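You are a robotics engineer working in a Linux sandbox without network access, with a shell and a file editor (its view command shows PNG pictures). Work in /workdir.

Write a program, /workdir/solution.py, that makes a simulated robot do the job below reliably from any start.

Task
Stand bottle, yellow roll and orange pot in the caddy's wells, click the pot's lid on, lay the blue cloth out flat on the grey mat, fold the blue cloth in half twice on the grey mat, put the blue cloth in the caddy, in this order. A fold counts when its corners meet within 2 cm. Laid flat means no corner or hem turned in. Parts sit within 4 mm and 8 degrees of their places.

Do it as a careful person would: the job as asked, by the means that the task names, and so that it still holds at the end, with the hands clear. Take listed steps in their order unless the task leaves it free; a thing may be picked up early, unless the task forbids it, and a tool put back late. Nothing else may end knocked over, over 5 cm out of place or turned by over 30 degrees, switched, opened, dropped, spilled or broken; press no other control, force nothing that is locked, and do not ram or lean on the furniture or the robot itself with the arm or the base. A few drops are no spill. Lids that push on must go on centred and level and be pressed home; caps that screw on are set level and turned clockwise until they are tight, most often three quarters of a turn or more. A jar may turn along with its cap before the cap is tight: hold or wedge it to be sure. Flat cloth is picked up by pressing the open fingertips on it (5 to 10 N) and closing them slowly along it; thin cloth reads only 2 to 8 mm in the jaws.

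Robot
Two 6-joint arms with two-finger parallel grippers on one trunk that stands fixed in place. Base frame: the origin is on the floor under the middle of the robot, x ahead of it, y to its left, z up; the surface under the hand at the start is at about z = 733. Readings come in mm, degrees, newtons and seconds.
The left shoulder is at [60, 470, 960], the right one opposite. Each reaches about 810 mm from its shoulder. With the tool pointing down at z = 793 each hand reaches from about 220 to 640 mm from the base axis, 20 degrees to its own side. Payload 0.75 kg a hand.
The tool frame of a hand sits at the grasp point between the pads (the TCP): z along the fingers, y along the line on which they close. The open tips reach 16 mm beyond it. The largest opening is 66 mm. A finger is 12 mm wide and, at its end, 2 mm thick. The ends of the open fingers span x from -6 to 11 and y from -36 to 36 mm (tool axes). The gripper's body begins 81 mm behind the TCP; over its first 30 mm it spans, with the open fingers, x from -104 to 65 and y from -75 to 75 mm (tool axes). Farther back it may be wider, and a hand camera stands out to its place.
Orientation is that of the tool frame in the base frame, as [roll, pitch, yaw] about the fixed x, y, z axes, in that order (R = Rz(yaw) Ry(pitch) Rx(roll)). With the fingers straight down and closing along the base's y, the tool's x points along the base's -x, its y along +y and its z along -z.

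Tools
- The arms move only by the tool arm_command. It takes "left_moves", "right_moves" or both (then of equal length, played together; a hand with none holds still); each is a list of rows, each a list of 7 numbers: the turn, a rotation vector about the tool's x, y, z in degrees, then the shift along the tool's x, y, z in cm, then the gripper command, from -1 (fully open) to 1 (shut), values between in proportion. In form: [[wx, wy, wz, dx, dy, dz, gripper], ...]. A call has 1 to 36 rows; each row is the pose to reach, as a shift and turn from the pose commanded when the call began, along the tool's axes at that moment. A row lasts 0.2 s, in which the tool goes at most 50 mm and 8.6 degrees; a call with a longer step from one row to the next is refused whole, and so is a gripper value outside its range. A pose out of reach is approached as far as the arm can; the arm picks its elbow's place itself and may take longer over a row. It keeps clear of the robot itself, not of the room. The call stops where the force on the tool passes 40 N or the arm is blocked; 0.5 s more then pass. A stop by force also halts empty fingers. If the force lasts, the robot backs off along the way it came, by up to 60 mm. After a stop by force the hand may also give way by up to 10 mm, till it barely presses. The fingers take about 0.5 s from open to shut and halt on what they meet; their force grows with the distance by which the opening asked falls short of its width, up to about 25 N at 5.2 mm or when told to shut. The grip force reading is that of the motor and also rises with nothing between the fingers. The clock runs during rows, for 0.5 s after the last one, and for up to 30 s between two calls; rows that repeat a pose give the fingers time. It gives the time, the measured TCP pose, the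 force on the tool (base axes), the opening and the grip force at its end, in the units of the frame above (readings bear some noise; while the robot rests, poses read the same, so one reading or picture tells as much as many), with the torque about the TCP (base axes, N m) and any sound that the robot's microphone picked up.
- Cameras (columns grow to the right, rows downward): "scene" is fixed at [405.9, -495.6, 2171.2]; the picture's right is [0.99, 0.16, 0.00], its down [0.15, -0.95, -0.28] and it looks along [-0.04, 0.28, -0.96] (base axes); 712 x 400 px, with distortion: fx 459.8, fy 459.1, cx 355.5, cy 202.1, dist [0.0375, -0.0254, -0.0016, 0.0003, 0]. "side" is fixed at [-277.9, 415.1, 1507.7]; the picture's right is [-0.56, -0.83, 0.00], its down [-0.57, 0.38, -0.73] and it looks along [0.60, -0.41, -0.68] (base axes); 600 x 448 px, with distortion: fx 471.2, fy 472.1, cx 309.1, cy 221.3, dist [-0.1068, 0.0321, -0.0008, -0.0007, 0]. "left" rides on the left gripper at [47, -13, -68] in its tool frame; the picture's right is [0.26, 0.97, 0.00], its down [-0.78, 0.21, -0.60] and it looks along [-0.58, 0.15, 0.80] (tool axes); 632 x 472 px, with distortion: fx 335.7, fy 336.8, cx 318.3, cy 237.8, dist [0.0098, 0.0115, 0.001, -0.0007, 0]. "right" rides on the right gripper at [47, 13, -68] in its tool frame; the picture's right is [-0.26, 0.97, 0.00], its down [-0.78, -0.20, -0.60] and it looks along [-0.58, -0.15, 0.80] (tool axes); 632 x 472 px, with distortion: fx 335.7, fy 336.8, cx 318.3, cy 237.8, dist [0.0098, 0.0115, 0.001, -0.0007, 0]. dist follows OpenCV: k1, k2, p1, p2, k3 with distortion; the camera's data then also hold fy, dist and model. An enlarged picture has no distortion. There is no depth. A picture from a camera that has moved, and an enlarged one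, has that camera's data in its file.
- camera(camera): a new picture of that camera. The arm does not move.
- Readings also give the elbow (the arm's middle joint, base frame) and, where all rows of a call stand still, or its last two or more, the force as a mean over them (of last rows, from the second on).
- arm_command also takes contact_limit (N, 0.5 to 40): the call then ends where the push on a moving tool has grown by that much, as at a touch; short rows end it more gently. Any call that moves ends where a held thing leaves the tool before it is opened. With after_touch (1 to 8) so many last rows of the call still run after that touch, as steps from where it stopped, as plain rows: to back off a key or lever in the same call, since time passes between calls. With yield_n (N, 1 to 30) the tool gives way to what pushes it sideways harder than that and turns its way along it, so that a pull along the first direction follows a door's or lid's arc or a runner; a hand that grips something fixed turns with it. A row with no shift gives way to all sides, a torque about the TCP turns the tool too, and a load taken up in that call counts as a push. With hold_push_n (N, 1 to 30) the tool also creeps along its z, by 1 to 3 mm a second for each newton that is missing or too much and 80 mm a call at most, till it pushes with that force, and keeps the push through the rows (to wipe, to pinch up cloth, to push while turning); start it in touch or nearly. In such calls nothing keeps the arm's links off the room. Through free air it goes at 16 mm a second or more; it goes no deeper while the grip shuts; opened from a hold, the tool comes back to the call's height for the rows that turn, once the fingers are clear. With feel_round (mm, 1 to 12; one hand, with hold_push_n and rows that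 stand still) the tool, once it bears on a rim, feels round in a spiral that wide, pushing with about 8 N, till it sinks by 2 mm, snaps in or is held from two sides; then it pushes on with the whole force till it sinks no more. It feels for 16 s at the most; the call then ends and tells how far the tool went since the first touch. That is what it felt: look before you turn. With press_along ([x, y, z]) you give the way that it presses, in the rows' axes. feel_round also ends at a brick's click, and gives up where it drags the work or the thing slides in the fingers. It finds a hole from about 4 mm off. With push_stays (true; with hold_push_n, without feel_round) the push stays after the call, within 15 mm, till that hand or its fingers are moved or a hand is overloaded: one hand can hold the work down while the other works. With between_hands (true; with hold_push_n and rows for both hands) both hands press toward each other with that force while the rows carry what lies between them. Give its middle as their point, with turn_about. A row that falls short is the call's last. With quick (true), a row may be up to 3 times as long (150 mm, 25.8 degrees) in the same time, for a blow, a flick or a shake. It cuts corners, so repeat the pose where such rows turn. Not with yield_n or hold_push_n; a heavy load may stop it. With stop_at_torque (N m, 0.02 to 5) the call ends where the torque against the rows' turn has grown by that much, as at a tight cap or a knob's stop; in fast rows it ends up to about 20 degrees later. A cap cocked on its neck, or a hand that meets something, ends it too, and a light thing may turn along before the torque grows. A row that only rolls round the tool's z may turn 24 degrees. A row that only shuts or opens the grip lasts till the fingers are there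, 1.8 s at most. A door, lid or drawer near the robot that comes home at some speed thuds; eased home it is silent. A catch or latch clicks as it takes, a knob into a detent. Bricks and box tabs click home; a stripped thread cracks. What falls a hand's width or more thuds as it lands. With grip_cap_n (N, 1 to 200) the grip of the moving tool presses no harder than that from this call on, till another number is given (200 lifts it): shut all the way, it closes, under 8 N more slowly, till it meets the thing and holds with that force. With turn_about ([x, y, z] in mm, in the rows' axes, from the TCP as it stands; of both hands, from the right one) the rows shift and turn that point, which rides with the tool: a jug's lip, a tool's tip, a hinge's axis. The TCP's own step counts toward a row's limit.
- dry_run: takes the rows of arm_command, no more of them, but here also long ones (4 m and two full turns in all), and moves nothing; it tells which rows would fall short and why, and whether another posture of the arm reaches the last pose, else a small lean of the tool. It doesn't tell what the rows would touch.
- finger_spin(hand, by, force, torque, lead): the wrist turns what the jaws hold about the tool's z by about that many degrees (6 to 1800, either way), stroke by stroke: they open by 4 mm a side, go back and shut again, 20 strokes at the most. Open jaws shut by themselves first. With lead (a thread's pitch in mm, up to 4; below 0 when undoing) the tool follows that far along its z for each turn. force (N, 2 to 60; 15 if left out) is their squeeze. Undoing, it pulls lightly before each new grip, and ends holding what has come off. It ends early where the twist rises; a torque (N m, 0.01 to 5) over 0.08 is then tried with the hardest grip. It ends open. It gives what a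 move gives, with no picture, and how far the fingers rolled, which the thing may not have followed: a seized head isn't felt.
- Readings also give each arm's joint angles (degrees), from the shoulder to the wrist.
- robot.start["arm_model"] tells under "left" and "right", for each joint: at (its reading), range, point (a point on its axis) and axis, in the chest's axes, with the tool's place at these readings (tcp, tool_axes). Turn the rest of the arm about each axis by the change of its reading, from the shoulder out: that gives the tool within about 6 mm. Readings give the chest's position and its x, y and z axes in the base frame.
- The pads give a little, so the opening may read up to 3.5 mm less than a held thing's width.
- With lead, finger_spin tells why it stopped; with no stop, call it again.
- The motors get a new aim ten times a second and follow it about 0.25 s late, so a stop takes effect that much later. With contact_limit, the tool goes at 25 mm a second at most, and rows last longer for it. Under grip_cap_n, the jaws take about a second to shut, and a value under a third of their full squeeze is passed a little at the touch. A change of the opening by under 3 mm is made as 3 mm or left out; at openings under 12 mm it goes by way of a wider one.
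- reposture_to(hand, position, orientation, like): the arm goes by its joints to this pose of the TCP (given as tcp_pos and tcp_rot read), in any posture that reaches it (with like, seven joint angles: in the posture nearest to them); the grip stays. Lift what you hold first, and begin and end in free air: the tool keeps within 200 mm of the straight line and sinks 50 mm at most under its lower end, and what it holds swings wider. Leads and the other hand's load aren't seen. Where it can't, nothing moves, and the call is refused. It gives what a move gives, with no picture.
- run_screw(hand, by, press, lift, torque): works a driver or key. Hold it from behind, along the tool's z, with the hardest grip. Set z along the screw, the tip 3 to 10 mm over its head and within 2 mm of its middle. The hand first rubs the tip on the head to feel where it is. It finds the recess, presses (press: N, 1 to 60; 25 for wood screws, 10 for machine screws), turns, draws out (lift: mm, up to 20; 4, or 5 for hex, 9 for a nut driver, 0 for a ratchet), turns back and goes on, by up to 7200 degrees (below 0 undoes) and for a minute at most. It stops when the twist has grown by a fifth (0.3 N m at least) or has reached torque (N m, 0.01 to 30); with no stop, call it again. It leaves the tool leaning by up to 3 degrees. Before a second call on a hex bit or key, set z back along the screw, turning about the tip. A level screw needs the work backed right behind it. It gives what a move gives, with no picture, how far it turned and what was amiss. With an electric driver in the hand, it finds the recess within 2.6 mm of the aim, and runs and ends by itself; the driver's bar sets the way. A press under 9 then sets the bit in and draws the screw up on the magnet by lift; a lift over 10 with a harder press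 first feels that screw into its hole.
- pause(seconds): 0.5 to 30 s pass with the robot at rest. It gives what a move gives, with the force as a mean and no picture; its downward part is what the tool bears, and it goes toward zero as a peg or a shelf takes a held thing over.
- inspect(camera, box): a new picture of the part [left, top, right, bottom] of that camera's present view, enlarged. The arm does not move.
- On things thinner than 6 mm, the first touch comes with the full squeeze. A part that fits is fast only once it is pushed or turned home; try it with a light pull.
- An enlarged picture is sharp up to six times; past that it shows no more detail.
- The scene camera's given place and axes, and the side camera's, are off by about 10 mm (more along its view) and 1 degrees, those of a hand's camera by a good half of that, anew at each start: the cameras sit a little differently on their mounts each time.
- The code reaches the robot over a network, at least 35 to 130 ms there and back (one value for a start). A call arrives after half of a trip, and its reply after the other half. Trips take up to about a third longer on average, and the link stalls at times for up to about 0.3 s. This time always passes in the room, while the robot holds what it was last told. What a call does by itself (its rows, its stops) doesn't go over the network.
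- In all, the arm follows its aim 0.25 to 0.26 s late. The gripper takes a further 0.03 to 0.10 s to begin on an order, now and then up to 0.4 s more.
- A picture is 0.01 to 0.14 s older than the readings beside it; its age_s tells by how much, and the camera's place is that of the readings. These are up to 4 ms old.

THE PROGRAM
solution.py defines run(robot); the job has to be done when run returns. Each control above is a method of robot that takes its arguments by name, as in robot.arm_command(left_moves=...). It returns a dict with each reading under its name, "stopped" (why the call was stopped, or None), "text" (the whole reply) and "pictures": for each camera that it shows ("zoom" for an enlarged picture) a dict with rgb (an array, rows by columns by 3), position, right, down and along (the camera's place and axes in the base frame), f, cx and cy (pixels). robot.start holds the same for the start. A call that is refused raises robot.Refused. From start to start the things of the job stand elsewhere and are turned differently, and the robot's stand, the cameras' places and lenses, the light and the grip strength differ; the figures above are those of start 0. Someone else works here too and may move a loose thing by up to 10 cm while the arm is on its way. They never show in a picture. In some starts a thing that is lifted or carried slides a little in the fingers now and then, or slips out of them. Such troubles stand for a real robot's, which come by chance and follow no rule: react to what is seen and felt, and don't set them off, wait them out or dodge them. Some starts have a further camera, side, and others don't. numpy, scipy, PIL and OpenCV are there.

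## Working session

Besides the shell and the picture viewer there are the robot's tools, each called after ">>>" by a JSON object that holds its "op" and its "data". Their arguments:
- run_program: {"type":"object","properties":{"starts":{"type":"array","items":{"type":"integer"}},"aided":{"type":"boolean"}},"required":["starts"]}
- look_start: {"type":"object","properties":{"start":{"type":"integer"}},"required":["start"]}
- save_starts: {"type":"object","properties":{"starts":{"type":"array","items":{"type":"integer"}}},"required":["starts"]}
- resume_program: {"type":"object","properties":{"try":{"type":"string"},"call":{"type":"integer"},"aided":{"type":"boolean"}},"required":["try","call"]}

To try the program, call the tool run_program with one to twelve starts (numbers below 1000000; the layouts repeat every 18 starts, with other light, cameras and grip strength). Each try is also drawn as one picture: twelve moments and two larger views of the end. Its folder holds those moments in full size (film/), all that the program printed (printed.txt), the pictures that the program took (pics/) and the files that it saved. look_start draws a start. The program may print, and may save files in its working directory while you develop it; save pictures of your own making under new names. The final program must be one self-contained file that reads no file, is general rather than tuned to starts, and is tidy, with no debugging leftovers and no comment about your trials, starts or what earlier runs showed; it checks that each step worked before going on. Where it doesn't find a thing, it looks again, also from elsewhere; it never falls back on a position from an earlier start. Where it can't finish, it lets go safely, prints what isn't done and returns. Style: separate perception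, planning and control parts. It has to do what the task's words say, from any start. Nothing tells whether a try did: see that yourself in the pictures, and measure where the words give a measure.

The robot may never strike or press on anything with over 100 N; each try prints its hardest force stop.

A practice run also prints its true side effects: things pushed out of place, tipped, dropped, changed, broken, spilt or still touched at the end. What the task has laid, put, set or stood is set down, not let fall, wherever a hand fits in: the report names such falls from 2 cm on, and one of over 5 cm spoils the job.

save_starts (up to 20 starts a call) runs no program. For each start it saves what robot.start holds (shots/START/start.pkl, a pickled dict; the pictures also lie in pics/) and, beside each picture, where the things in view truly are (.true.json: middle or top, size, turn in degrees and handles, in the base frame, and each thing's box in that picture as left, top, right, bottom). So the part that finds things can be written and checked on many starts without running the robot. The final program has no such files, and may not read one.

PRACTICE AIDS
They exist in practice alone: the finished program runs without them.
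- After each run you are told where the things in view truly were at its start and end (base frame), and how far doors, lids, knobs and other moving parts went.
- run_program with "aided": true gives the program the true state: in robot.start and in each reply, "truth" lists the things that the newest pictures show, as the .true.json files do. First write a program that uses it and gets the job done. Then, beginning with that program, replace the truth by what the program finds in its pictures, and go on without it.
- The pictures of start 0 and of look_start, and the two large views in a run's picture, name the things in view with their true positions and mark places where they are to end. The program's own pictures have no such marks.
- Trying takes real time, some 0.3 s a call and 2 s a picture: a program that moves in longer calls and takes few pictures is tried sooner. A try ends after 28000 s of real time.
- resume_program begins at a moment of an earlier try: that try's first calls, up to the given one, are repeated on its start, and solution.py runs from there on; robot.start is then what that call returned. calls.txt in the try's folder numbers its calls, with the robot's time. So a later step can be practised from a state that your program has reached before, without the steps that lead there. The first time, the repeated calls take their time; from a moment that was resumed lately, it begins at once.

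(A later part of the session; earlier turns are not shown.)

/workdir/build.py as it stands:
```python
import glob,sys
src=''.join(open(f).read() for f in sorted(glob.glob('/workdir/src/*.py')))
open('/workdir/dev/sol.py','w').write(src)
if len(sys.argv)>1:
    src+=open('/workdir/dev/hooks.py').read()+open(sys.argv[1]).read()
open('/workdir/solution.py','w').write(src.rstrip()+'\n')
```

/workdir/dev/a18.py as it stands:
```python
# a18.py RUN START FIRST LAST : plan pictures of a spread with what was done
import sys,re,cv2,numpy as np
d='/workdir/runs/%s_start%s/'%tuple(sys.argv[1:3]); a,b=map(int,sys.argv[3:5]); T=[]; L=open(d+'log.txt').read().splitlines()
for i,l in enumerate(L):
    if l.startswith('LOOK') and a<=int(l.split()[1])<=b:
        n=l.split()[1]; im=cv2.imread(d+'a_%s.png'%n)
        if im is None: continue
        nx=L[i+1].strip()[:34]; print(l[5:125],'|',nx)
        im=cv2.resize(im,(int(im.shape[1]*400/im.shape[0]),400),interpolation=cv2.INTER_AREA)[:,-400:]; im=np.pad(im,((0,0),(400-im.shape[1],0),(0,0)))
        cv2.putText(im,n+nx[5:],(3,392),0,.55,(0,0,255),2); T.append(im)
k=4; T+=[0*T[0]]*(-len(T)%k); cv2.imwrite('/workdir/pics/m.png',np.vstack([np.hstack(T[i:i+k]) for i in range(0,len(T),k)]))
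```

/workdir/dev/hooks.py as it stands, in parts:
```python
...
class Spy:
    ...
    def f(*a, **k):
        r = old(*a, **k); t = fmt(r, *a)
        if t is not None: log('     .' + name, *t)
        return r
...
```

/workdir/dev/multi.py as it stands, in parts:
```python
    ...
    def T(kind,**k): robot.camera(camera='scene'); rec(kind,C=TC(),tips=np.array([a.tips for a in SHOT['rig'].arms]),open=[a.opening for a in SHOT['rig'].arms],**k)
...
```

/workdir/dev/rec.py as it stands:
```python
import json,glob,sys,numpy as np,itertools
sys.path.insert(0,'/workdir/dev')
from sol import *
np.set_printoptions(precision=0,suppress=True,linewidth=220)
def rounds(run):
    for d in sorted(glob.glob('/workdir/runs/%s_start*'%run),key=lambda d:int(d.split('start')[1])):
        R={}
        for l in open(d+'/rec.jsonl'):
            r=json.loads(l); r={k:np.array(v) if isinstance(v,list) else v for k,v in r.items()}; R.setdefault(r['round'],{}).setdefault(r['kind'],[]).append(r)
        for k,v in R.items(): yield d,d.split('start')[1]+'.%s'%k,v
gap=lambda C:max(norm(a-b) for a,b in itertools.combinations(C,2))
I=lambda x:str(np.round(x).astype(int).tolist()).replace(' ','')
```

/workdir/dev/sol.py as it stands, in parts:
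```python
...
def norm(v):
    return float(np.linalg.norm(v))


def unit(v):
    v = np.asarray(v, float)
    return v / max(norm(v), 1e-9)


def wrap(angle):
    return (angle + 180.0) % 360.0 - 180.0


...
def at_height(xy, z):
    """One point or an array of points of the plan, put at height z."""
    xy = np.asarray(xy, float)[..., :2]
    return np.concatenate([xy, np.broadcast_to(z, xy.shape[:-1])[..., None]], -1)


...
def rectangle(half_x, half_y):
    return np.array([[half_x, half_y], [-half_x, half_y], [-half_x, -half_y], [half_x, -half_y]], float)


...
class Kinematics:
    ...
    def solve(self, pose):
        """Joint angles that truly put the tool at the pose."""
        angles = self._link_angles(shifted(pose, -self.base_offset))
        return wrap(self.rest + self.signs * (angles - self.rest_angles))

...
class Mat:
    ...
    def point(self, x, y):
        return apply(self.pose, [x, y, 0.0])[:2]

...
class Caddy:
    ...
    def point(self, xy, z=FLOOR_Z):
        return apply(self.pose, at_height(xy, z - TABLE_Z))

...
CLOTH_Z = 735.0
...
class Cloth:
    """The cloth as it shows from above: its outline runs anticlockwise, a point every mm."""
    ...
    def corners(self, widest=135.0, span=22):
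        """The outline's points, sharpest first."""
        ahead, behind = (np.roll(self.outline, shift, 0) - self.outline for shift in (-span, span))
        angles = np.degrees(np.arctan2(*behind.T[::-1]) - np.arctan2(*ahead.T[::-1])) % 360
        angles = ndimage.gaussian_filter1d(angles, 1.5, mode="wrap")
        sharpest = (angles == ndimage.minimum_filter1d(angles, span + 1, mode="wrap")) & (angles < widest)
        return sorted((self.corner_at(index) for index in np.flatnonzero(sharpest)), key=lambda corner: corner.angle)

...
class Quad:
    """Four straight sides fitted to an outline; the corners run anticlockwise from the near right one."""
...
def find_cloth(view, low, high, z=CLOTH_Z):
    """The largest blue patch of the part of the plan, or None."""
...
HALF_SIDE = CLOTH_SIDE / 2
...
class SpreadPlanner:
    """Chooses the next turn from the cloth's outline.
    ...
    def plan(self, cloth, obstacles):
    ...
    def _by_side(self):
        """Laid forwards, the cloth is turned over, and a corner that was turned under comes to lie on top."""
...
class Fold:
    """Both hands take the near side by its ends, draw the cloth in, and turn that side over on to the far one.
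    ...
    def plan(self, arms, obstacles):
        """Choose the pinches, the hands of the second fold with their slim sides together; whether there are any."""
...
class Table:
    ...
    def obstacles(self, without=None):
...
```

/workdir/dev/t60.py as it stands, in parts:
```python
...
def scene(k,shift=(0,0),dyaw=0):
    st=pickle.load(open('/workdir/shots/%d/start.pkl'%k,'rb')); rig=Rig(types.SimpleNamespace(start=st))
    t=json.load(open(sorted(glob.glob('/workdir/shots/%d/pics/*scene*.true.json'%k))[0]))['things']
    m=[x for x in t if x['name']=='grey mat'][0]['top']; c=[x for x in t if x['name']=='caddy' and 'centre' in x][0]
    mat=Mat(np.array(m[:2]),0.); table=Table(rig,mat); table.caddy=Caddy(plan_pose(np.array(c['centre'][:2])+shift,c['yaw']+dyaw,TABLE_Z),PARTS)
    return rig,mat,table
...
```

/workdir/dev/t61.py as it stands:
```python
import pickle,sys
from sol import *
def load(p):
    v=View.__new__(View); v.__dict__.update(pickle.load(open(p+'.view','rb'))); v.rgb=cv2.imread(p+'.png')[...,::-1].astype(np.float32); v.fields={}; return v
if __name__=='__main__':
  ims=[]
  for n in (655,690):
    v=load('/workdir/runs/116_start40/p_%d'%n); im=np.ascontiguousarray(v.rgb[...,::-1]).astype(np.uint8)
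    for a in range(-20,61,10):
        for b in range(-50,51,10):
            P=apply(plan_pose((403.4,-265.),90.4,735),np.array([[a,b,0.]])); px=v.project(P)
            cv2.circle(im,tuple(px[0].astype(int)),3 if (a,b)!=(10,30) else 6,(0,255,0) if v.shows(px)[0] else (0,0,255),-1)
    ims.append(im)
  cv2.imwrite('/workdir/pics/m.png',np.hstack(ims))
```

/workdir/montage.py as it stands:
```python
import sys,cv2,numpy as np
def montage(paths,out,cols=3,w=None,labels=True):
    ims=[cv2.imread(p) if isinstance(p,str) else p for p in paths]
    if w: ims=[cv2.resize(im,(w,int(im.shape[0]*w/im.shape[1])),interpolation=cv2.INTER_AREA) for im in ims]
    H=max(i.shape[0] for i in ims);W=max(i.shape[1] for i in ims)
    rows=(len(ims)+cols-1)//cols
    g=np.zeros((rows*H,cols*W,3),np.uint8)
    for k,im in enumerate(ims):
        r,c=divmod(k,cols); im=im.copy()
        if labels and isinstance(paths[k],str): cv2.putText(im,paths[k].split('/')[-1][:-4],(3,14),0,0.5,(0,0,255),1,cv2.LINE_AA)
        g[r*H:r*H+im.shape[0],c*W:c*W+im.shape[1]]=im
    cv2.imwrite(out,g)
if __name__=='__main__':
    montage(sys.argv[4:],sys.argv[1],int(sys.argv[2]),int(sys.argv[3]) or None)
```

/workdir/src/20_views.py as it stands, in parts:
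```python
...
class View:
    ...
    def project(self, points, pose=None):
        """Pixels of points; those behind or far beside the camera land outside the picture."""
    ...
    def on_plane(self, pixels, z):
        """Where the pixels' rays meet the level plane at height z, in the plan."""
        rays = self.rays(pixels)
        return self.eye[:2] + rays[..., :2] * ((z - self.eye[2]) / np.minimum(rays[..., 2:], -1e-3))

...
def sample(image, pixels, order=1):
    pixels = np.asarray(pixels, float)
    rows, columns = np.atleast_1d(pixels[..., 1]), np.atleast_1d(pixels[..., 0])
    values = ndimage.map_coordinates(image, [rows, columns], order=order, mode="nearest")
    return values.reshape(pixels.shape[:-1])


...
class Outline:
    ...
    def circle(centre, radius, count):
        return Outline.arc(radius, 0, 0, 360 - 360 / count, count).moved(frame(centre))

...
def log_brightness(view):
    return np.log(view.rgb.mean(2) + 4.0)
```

```bash
cd /workdir && grep -h "\[text\]" runs/124_start*/log.txt | cut -c1-230 | sed 's/the commanded pose is now the measured one//' | grep -v "heard" | head -50; python3 dev/a18.py 124 90 950 1153 | cut -c1-100
```

```text
   [text] 405 ['left hand out of reach, approached as far as the arm can: row 5 (row 5: joint 6 at its end (1 is at the shoulder); short by 1.0 mm and 1.0 degrees)']
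   [text] 406 ['left hand out of reach, approached as far as the arm can: row 1 (row 1: joint 6 at its end (1 is at the shoulder); short by 7.0 mm and 4.0 degrees)']
   [text] 407 ['left hand out of reach, approached as far as the arm can: row 1 (row 1: joint 6 at its end (1 is at the shoulder); short by 14.0 mm and 6.0 degrees)']
   [text] 408 ['left hand out of reach, approached as far as the arm can: row 1 (row 1: joint 6 at its end (1 is at the shoulder); short by 14.0 mm and 4.0 degrees)']
   [text] 410 ["left hand out of reach, approached as far as the arm can: row 31 (row 31: the arm can't take that pose from this posture; short by 3.0 mm and 3.0 degrees)"]
   [text] 749 ['stopped in row 8 (right hand): the held thing left the tool; ']
   [text] 901 ['stopped in row 7 (right hand): the held thing left the tool; ']
   [text] 1009 ['left hand out of reach, approached as far as the arm can: row 6 (row 6: joint 6 at its end (1 is at the shoulder); short by 3.0 mm and 4.0 degrees)']
   [text] 1010 ['left hand out of reach, approached as far as the arm can: row 1 (row 1: joint 6 at its end (1 is at the shoulder); short by 14.0 mm and 5.0 degrees)']
   [text] 1011 ['left hand out of reach, approached as far as the arm can: row 1 (row 1: joint 6 at its end (1 is at the shoulder); short by 9.0 mm and 2.0 degrees)']
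   [text] 1043 ['stopped in row 8 (right hand): the held thing left the tool; ']
   [text] 1249 ['stopped in row 7 (right hand): the held thing left the tool; ']
   [text] 716 ['stopped in row 7 (right hand): the held thing left the tool; ']
   [text] 862 ['stopped in row 8 (right hand): the held thing left the tool; ']
   [text] 440 ['left hand out of reach, approached as far as the arm can: row 6 (row 6: joint 6 at its end (1 is at the shoulder); short by 3.0 mm and 5.0 degrees)']
   [text] 441 ['left hand out of reach, approached as far as the arm can: row 1 (row 1: joint 6 at its end (1 is at the shoulder); short by 27.0 mm and 6.0 degrees)']
   [text] 442 ['left hand out of reach, approached as far as the arm can: row 1 (row 1: joint 6 at its end (1 is at the shoulder); short by 28.0 mm and 4.0 degrees)']
   [text] 443 ['left hand out of reach, approached as far as the arm can: row 1 (row 1: joint 6 at its end (1 is at the shoulder); short by 24.0 mm and 2.0 degrees)']
   [text] 732 ['stopped in row 4 (left hand): the held thing left the tool; ']
   [text] 747 ['stopped in row 4 (left hand): the held thing left the tool; ']
   [text] 1094 ['stopped in row 4 (left hand): the held thing left the tool; ']
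   [text] 1112 ['stopped in row 5 (left hand): the arm was blocked; ']
   [text] 1131 ['stopped in row 4 (left hand): the held thing left the tool; ']
   [text] 1146 ['stopped in row 4 (left hand): the force on the tool passed its limit at 40 N (the readings are from after the stop); ']
   [text] 1148 ['stopped in row 14 (left hand): the held thing left the tool; ']
   [text] 542 ['stopped in row 7 (right hand): the held thing left the tool; ']
   [text] 878 ['stopped in row 5 (left hand): the held thing left the tool; ']
   [text] 620 ['stopped in row 4 (left hand): the held thing left the tool; ']
   [text] 644 ['stopped in row 4 (left hand): the held thing left the tool; ']
   [text] 867 ['stopped in row 19 (right hand): the held thing left the tool; ']
   [text] 46 ['stopped in row 3 (left hand): the force on the tool passed its limit at 58 N (the readings are from after the stop); ']
   [text] 469 ['stopped in row 4 (right hand): the held thing left the tool; ']
   [text] 900 ['stopped in row 7 (right hand): the held thing left the tool; ']
   [text] 445 ['stopped in row 7 (right hand): the held thing left the tool; ']
   [text] 468 ['stopped in row 4 (right hand): the held thing left the tool; ']
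   [text] 482 ['stopped in row 4 (right hand): the held thing left the tool; ']
   [text] 497 ['stopped in row 4 (right hand): the held thing left the tool; ']
   [text] 662 ['stopped in row 8 (right hand): the held thing left the tool; ']
   [text] 918 ['stopped in row 8 (right hand): the held thing left the tool; ']
   [text] 996 ['stopped in row 7 (right hand): the held thing left the tool; ']
   [text] 1113 ['stopped in row 4 (left hand): the held thing left the tool; ']
   [text] 534 ['stopped in row 7 (right hand): the held thing left the tool; ']
   [text] 366 ['stopped in row 5 (left hand): the held thing left the tool; ']
   [text] 399 ['stopped in row 4 (right hand): the held thing left the tool; ']
   [text] 414 ['stopped in row 4 (right hand): the held thing left the tool; ']
   [text] 598 ['stopped in row 4 (right hand): the held thing left the tool; ']
   [text] 1029 ['right hand out of reach, approached as far as the arm can: row 10 (row 10: joint 2 at its end (1 is at the shoulder); short by 3.0 mm and 3.0 degrees)']
961 0.34 spread 0.32 diam 332 | .plan slant 2 [1. 0.] stalled 0
977 0.34 spread 0.32 diam 346 | .plan slant 2 [1. 0.] stalled 0
995 0.51 spread 0.50 diam 336 | .plan tip 1 [0. 1.] stalled 0
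1010 0.4 spread 0.38 diam 328 | .plan tip 1 [0. 1.] stalled 0
1024 0.38 spread 0.37 diam 352 | .plan tip 1 [0. 1.] stalled 0
1039 0.38 spread 0.36 diam 344 | .plan slant 2 [1. 0.] stalled 0
1057 0.37 spread 0.35 diam 356 | .plan tip 1 [0. 1.] stalled 0
1071 0.31 spread 0.29 diam 276 | .plan tip 1 [0. 1.] stalled 0
1086 0.31 spread 0.29 diam 279 | .plan tip 1 [0. 1.] stalled 0
1101 0.31 spread 0.29 diam 268 | .plan tip 1 [0. 1.] stalled 0
1119 0.31 spread 0.29 diam 272 | .plan tip 1 [0. 1.] stalled 0
1138 0.31 spread 0.29 diam 271 | .plan tip 1 [0. 1.] stalled 0
```

View /workdir/pics/m.png

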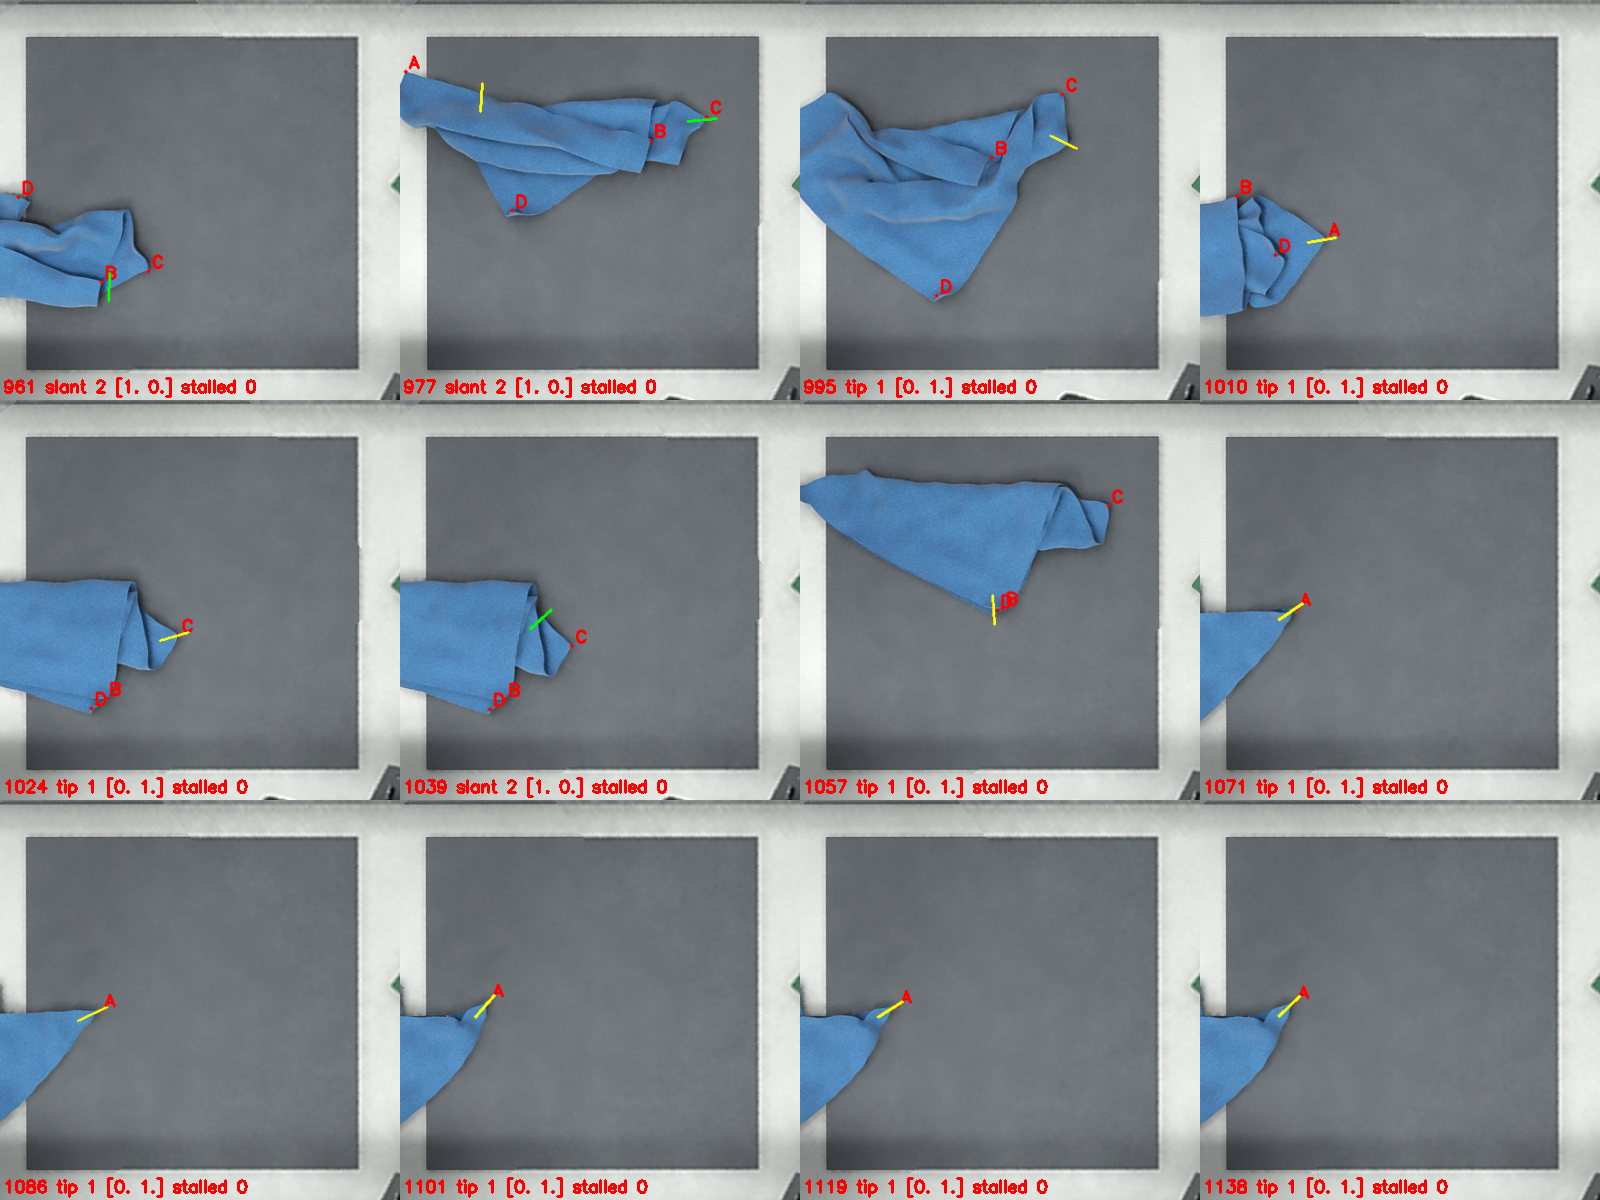

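```bash
cd /workdir && ls runs/124_start90/pics | tail -8; sed -n 1,12p runs/124_start96/log.txt | cut -c1-220; sed -n 40,50p runs/124_start96/calls.txt | cut -c1-200; python3 montage.py pics/m.png 3 560 runs/124_start90/v_1071.png runs/124_start90/v_1138.png $(ls runs/124_start90/v_11*.png | tail -1); grep -n "def gauge_poses" -A3 src/60_setup.py; cat dev/lay18.py | head -30; cat dev/t64.py
```

```text
970_zoom.json
970_zoom.png
984_zoom.json
984_zoom.png
985_zoom.json
985_zoom.png
986_zoom.json
986_zoom.png
   [text] 46 ['stopped in row 3 (left hand): the force on the tool passed its limit at 58 N (the readings are from after the stop); the commanded pose is now the measured one']
52 the bottle slid in the fingers and was set down; looking again
101 the bottle slid in the fingers and was set down; looking again
   [text] 376 ['heard: snap']
saved heap0 at call 383 real 527
LOOK 386 0.27 spread 0.26 diam 254
     .plan tip 1 [0. 1.] stalled 0
     .pinch l y113 l0 -> 40.5
LOOK 399 0.27 spread 0.26 diam 255
     .plan tip 1 [0. 1.] stalled 0
     .pinch l y118 l-4 -> 39.5
LOOK 413 0.27 spread 0.27 diam 260
40 62.9 s arm_command
41 64.4 s arm_command
42 66.0 s arm_command
43 66.1 s camera
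44 66.8 s camera
45 68.8 s arm_command
46 70.1 s arm_command
47 70.2 s camera
48 71.8 s arm_command
49 71.9 s camera
50 73.2 s arm_command
19:def gauge_poses(arm, mat):
20-    """Poses, as varied as the work's, from which the hand's camera sees the mat's edges."""
21-    poses = []
22-    for x, y, z, yaw, lean, towards in ((-150, 150, 985, 0, 0, 0), (-70, 200, 930, -75, 5, 0),
import json,glob,cv2,numpy as np
tiles=[]
for k in range(18):
    t=json.load(open(sorted(glob.glob('/workdir/shots/%d/pics/*scene*.true.json'%k))[0]))['things']
    mat=[x for x in t if x['name']=='grey mat'][0]['top']; c=[x for x in t if x['name']=='caddy' and 'centre' in x][0]
    im=np.full((230,390,3),255,np.uint8); U=lambda p:(int((130-p[1])*.5),int((mat[0]+230-p[0])*.5))
    cv2.rectangle(im,U((mat[0]+220,300)),U((mat[0]-223,-900)),(200,200,200),1)
    cv2.rectangle(im,U((mat[0]+185,mat[1]+185)),U((mat[0]-185,mat[1]-185)),(150,150,150),-1)
    a=np.radians(c['yaw']); R=np.array([[np.cos(a),-np.sin(a)],[np.sin(a),np.cos(a)]]); P=lambda p:np.array(c['centre'][:2])+R@np.array(p)
    cv2.polylines(im,[np.array([U(P(p)) for p in ((-98,-133),(98,-133),(98,63),(-98,63))])],True,(0,128,0),2)
    for p,r,col in (((-70,98),20,(255,0,0)),((6,98),26,(0,128,255)),((76,98),14,(0,200,200))): cv2.circle(im,U(P(p)),int(r/2+2),col,-1)
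    x0=max(mat[0]-165,295)+10; cv2.rectangle(im,U((x0,73)),U((x0+146,-73)),(200,100,50),-1)
    cv2.putText(im,str(k),(5,20),0,.7,(0,0,255),2); tiles.append(im)
cv2.imwrite('/workdir/pics/m.png',np.vstack([np.hstack(tiles[i:i+4]+[np.full_like(tiles[0],255)]*(4-len(tiles[i:i+4]))) for i in range(0,18,4)]))
from t60 import *
for k in range(18):
    rig,mat,table=scene(k); ob=table.obstacles(); t0=time.time(); cad=table.caddy; a=rig.right
    centre=np.array([near_edge(mat)+10+73,0]); way=-135; sh=None
    (c0,r0),(c1,r1)=[plan_route(a,cad,ob,centre,way,f) for f in (0,1)]
    if c0>c1+8:
        sh=plan_shove(a,centre,way,r1,ob); centre,way=r1.figures[0,:2],r1.figures[0,2]; c0,r0=plan_route(a,cad,ob,centre,way,0)
    cl=Cloth(apply(plan_pose(centre,way+45),at_height(rectangle(73,73),0))[:,:2]); t1=time.time()
    tow=plan_tow(a,cl,centre+103*heading(way),r0,ob)
    if not tow: print(k,'NO PINCH'); continue
    P=[s[a] for s in tow[1]]
    print(k,'%.0f'%c0,'shove lean',sh and round(norm(yaw_and_lean(sh[0][a])[1])),'pinch',tow[0].lean,'room %.0f trunk %.0f'%(min(ob.hand_clearance(p,16) for p in P),min(map(trunk_clearance,P))),'reach',all(a.kinematics.reaches(p) for p in P),'leans',' '.join('%.0f'%norm(yaw_and_lean(p)[1]) for p in P),'j6 %.0f %.0f'%(min(a.kinematics.solve(p)[5] for p in P),max(a.kinematics.solve(p)[5] for p in P)),'t %.1f'%(time.time()-t1))
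```

View /workdir/pics/m.png

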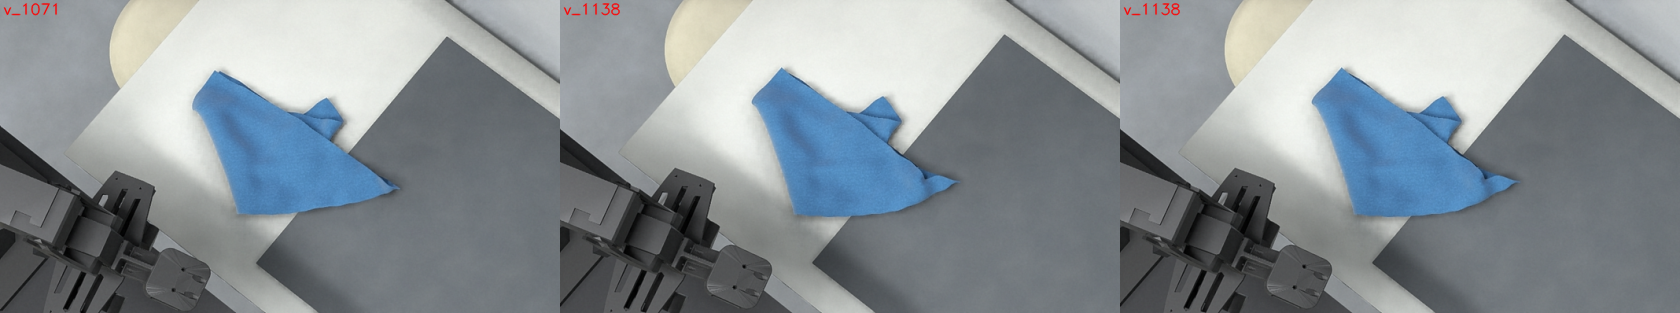

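```bash
cd /workdir && sed -n '/^class Kinematics/,$p' src/10_geometry.py; cat dev/t60.py | head -40; grep -B3 -A6 "\[text\] 440\|\[text\] 405" runs/124_start101/log.txt runs/124_start90/log.txt | cut -c1-170 | grep -v text
```

```text
class Kinematics:
    """One arm's joint chain, with the offsets by which its motors misread it."""

    LEAST_WRIST_BEND = 10.0
    JOINTS = [0, 1, 3, 4, 5, 6]

    def __init__(self, model, chest):
        self.rest = np.array(model["at"], float)[self.JOINTS]
        self.limits = np.array(model["range"], float)[self.JOINTS]
        self.points = apply(chest, model["point"])[self.JOINTS]
        self.axes = np.array([unit(chest[:3, :3] @ model["axis"][j]) for j in self.JOINTS])
        tool_axes = Rotation.from_matrix(np.array(model["tool_axes"]).T).as_matrix()
        self.tool = chest @ frame(model["tcp"], tool_axes)
        self.shoulder, self.elbow, self.wrist = self.points[[1, 2, 4]]
        self.upper = norm(self.elbow - self.shoulder)
        self.fore = norm(self.wrist - self.elbow)
        self.hand = norm(self.tool[:3, 3] - self.wrist)
        self.rest_angles = self._link_angles(self.tool)
        self.signs = np.array([np.sign(self.axes[0, 2]), 1, 1,
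                               np.sign(self.axes[3] @ (self.wrist - self.elbow)), 1,
                               np.sign(self.axes[5] @ self.tool[:3, 2])])
        self.joint_offsets = np.zeros(6)
        self.base_offset = np.zeros(3)

    def forward(self, joints):
        pose = np.eye(4)
        for axis, point, angle in zip(self.axes, self.points, joints - self.rest):
            turn = rotation(axis * angle)
            pose = pose @ frame(point - turn @ point, turn)
        return pose @ self.tool

    def _link_angles(self, pose):
        """Azimuth, shoulder, elbow, forearm roll, wrist bend and tool roll, elbow up."""
        reach = pose[:3, 3] - self.hand * pose[:3, 2] - self.shoulder
        span = min(norm(reach), self.upper + self.fore - 1e-6)
        azimuth = bearing(reach)
        rise = math.degrees(math.atan2(reach[2], norm(reach[:2])))
        opening = math.degrees(math.acos(np.clip(
            (self.upper ** 2 + span ** 2 - self.fore ** 2) / (2 * self.upper * span), -1, 1)))
        bend = 180 - math.degrees(math.acos(np.clip(
            (self.upper ** 2 + self.fore ** 2 - span ** 2) / (2 * self.upper * self.fore), -1, 1)))
        forearm = rotation(azimuth * UP) @ rotation([0, bend - rise - opening, 0])
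        wrist = forearm.T @ pose[:3, :3]
        along = wrist[:, 2]
        roll = math.degrees(math.atan2(along[1], -along[2]))
        pitch = math.degrees(math.acos(np.clip(along[0], -1, 1)))
        if abs(roll) > 110:
            roll, pitch = wrap(roll + 180), -pitch
        rest = (rotation([roll, 0, 0]) @ rotation([0, pitch, 0])).T @ wrist
        spin = math.degrees(math.atan2(rest[2, 1], rest[1, 1]))
        return np.array([azimuth, -rise - opening, bend, roll, pitch, spin])

    def solve(self, pose):
        """Joint angles that truly put the tool at the pose."""
        angles = self._link_angles(shifted(pose, -self.base_offset))
        return wrap(self.rest + self.signs * (angles - self.rest_angles))

    def shoulder_to_wrist(self, pose):
        return pose[:3, 3] - self.hand * pose[:3, 2] - self.base_offset - self.shoulder

    def slack(self, pose):
        """How far the wrist is from the stretched arm's length, in mm."""
        return self.upper + self.fore - norm(self.shoulder_to_wrist(pose))

    def reaches(self, pose, slack=10.0):
        if self.slack(pose) < slack:
            return False
        joints = self.solve(pose) - self.joint_offsets
        within_limits = np.all(joints > self.limits[:, 0] + 4) and np.all(joints < self.limits[:, 1] - 4)
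        return bool(within_limits and joints[4] > self.LEAST_WRIST_BEND)

    def azimuth(self, point):
        return bearing(np.asarray(point)[:2] - self.shoulder[:2])

    def wound_yaw(self, pose):
        """The tool's yaw, with the full turn more or less that the wrist's range asks for."""
        rough = bearing(self.shoulder_to_wrist(pose)) - self.signs[5] * self.solve(pose)[5]
        return rough + wrap(yaw_and_lean(pose)[0] - rough)

    def true_pose(self, read_pose, joints):
        drift = self.forward(joints + self.joint_offsets) @ inverse(self.forward(joints))
        return shifted(drift @ read_pose, self.base_offset)

    def motor_pose(self, pose, lead=0.0):
        """The pose to command for the given true one, with the joints led on by some degrees."""
        joints = self.solve(pose)
        drift = self.forward(joints - self.joint_offsets + lead) @ inverse(self.forward(joints))
        return drift @ shifted(pose, -self.base_offset)


from util import *
import time,types
def scene(k,shift=(0,0),dyaw=0):
    st=pickle.load(open('/workdir/shots/%d/start.pkl'%k,'rb')); rig=Rig(types.SimpleNamespace(start=st))
    t=json.load(open(sorted(glob.glob('/workdir/shots/%d/pics/*scene*.true.json'%k))[0]))['things']
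    m=[x for x in t if x['name']=='grey mat'][0]['top']; c=[x for x in t if x['name']=='caddy' and 'centre' in x][0]
    mat=Mat(np.array(m[:2]),0.); table=Table(rig,mat); table.caddy=Caddy(plan_pose(np.array(c['centre'][:2])+shift,c['yaw']+dyaw,TABLE_Z),PARTS)
    return rig,mat,table
if __name__=='__main__':
  for k in range(18):
    rig,mat,table=scene(k); ob=table.obstacles(); t0=time.time()
    flat=Quad(Cloth(flat_place(mat)+rectangle(HALF_SIDE,HALF_SIDE))); f=Fold(flat,1,mat); ok1=f.plan(rig.arms,ob)
    strip=Quad(Cloth(f.target.mean(0)-(73,0)+rectangle(73,HALF_SIDE))); tn=plan_turn(rig.arms,strip,mat,ob)
    centre=np.array([near_edge(mat)+10+73,tn.goal[1] if tn else 0]); corner=centre+73; t1=time.time()
    brinks=[Brink(rig.right,mat,turn,ob) for turn in (-90,180,90)]
    S=[list(b.shoves(centre,corner)) for b in brinks]; cost,(stops,outw)=cheapest(s for x in S for s in x); t2=time.time()
    last=apply(stops[-1][rig.right],TIPS)[:2]; O=last+103*outw
    p=next(filter(None,(b.plan_pinch(last,O) for b in brinks))); s=plan_stowing(p,table.caddy,ob)
    wells=bearing(table.caddy.point((0,0))-table.caddy.point(TRAY_CENTRE)); both=[Stowing(p,table.caddy,wells+t,ob).cost() for t in (45,-45)]
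    print(k,ok1,tn and tn.goal,[len(x) for x in S],'cost %.0f'%cost,'O',(O-mat.centre).round(),'lean',p.lean,len(stops),'| way',s and round(wrap(s.way)),s and s.lean,s and round(s._room(s.lean)),np.array(both),'t %.1f %.1f %.1f'%(t1-t0,t2-t1,time.time()-t2))
runs/124_start101/log.txt-     .pinch l y117 l0 -> 1.5
runs/124_start101/log.txt-LOOK 395 0.48 spread 0.46 diam 411
runs/124_start101/log.txt-     .plan slant 2 [1. 0.] stalled 0
runs/124_start101/log.txt-     .pinch l y168 l0 -> 1.9 r y83 l28 -> 2.2
runs/124_start101/log.txt-LOOK 417 0.43 spread 0.39 diam 339
--
runs/124_start90/log.txt-saved heap0 at call 430 real 529
runs/124_start90/log.txt-LOOK 433 0.25 spread 0.23 diam 254
runs/124_start90/log.txt-     .plan tip 1 [0. 1.] stalled 0
runs/124_start90/log.txt-     .pinch l y152 l-36 -> 39.5
runs/124_start90/log.txt-LOOK 450 0.24 spread 0.23 diam 249
runs/124_start90/log.txt-     .plan tip 1 [0. 1.] stalled 0
```

```bash
cd /workdir && python3 build.py >/dev/null && cd dev && cat > t66.py <<'EOF'
from t60 import *
import sol
for k in range(18):
    rig,mat,table=scene(k); ob=table.obstacles(); o='%2d mat %s'%(k,mat.centre)
    if k==0: print(rig.left.kinematics.limits)
    for dy in (-20,-10,0,10,22):
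        c=mat.point(np.clip(445-mat.centre[0],-22,12),dy); cl=Cloth(c+rectangle(HALF_SIDE,HALF_SIDE)); f=Fold(Quad(cl),1,mat); ok=f.plan(rig.arms,ob)
        sol.flat_place=lambda m:c
        r=''
        for st in (0,1):
            p=SpreadPlanner(rig.arms,mat); p.cloth,p.obstacles,p.stalled=cl,ob,st; l=p._by_side(); r+='-' if not l else 'y' if abs(wrap(l.pinches[1].yaw-90))<20 and abs(l.pinches[1].lean)<15 else 'o'
        o+=' | %d: %s %s'%(dy,'%d/%d'%(f.pinches[1].yaw,f.pinches[1].lean) if ok else 'NO',r)
    print(o)
EOF
python3 t66.py
```

```text
[[-175.  175.]
 [-104.   70.]
 [   2.  178.]
 [-175.  175.]
 [-105.  126.]
 [-175.  175.]]
 0 mat [425.  29.] | -20: 90/4 yy | -10: 90/4 yy | 0: 89/4 yy | 10: 90/4 yy | 22: 90/4 yy
 1 mat [475.  29.] | -20: 90/4 yy | -10: 90/4 yy | 0: 90/4 yy | 10: 89/4 yy | 22: 89/4 yy
 2 mat [475.  29.] | -20: 90/4 yy | -10: 90/4 yy | 0: 90/4 yy | 10: 89/4 yy | 22: 89/4 yy
 3 mat [475.  29.] | -20: 90/4 yy | -10: 90/4 yy | 0: 90/4 yy | 10: 89/4 yy | 22: 89/4 yy
 4 mat [425. -71.] | -20: 90/4 yy | -10: 90/4 yy | 0: 89/4 yy | 10: 90/4 yy | 22: 90/4 yy
 5 mat [475.  29.] | -20: 90/4 yy | -10: 90/4 yy | 0: 90/4 yy | 10: 89/4 yy | 22: 89/4 yy
 6 mat [475.  29.] | -20: 90/4 y- | -10: 90/4 yy | 0: 90/4 yy | 10: 89/4 yy | 22: 89/4 yy
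 7 mat [475.  29.] | -20: 90/4 yy | -10: 90/4 yy | 0: 90/4 yy | 10: 89/4 yy | 22: 89/4 yy
 8 mat [475.  29.] | -20: 90/4 yy | -10: 90/4 yy | 0: 90/4 yy | 10: 89/4 yy | 22: 89/4 yy
 9 mat [475.  29.] | -20: 90/-20 oo | -10: 90/-8 yy | 0: 90/0 yy | 10: 89/4 yy | 22: 89/4 yy
10 mat [425. -21.] | -20: 90/4 yy | -10: 90/4 yy | 0: 90/4 yy | 10: 90/4 yy | 22: 90/4 yy
11 mat [475.  29.] | -20: 90/4 yy | -10: 90/4 yy | 0: 90/4 yy | 10: 89/4 yy | 22: 89/4 yy
12 mat [425. -21.] | -20: 90/4 yy | -10: 90/4 yy | 0: 90/4 yy | 10: 90/4 yy | 22: 90/4 yy
13 mat [475. -21.] | -20: 90/4 yy | -10: 90/4 yy | 0: 90/4 yy | 10: 90/4 yy | 22: 90/4 yy
14 mat [475.  29.] | -20: 90/4 yy | -10: 90/4 yy | 0: 90/4 yy | 10: 89/4 yy | 22: 89/4 yy
15 mat [475.  29.] | -20: 90/4 yy | -10: 90/4 yy | 0: 90/4 yy | 10: 89/4 yy | 22: 89/4 yy
16 mat [525. -21.] | -20: 90/4 yy | -10: 90/4 yy | 0: 90/4 yy | 10: 90/4 yy | 22: 90/4 yy
17 mat [475.  29.] | -20: 90/4 yy | -10: 90/4 yy | 0: 90/4 yy | 10: 89/4 yy | 22: 89/4 yy
```

```bash
cd /workdir && sed -n 73,86p src/20_views.py && sed -n 173,176p src/20_views.py && cd dev && cat > jd.py <<'EOF'
from rec import *
from t61 import load
import pickle,os
def samples(runs=('124','119')):
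    S=[]
    for run in runs:
        for d,n,R in rounds(run):
            for kind in ('fold2','stowed'):
                if kind in R:
                    f=R[kind][-1]; v=load(d+'/v_'+f['view']); c=f['quad'].mean(0); cl=find_cloth(v,c-150,c+150)
                    if cl is None: continue
                    q=Quad(cl); m=np.median(f['C'],0)[:2]; k=np.linalg.norm(q.corners-m,axis=1).argmin()
                    S.append(dict(name=n+kind[0],run=run,view=v,quad=q,k=k,C=f['C'],gap=gap(f['C'])))
    return S
def patch(s,k=None,size=(-12,165),step=.5):
    q=s['quad']; k=s['k'] if k is None else k; o=q.corners[k]; a=unit(q.corners[(k+1)%4]-o); b=unit(q.corners[k-1]-o); t=np.arange(*size,step)
    P=o+t[:,None,None]*a+t[:,None]*b
    return sample(log_brightness(s['view']),s['view'].project(at_height(P,CLOTH_Z+4))),(o,a,b)
if __name__=='__main__':
    S=samples(); print(len(S)); T=[]
    for s in S:
        im,(o,a,b)=patch(s,size=(-12,90)); g=ndimage.gaussian_gradient_magnitude(im,1.6)*2
        im=cv2.cvtColor(np.clip(g*4000,0,255).astype(np.uint8),cv2.COLOR_GRAY2BGR)
        for c in s['C']:
            p=s['view'].on_plane(s['view'].project(c),739)[:2]; u=np.linalg.solve(np.array([a,b]).T,p-o); cv2.circle(im,(int((u[1]+12)*2),int((u[0]+12)*2)),2,(0,0,255),-1)
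        cv2.putText(im,'%s %.0f'%(s['name'],s['gap']),(60,198),0,.6,(0,255,255),2); T.append(im)
    k=9; T+=[0*T[0]]*(-len(T)%k); cv2.imwrite('/workdir/pics/m.png',np.vstack([np.hstack(T[i:i+k]) for i in range(0,len(T),k)]))
EOF
python3 jd.py
```

```text
def sample(image, pixels, order=1):
    pixels = np.asarray(pixels, float)
    rows, columns = np.atleast_1d(pixels[..., 1]), np.atleast_1d(pixels[..., 0])
    values = ndimage.map_coordinates(image, [rows, columns], order=order, mode="nearest")
    return values.reshape(pixels.shape[:-1])


def plan_image(view, field, low, high, step, z, unseen=0.0):
    """The field as it shows on a level plane, and the points of the plan that it is taken at."""
    grid = plan_grid(low, high, step)
    pixels = view.project(at_height(grid, z))
    return np.where(view.shows(pixels), sample(field, pixels), unseen).astype(np.float32), grid


def log_brightness(view):
    return np.log(view.rgb.mean(2) + 4.0)


75
```

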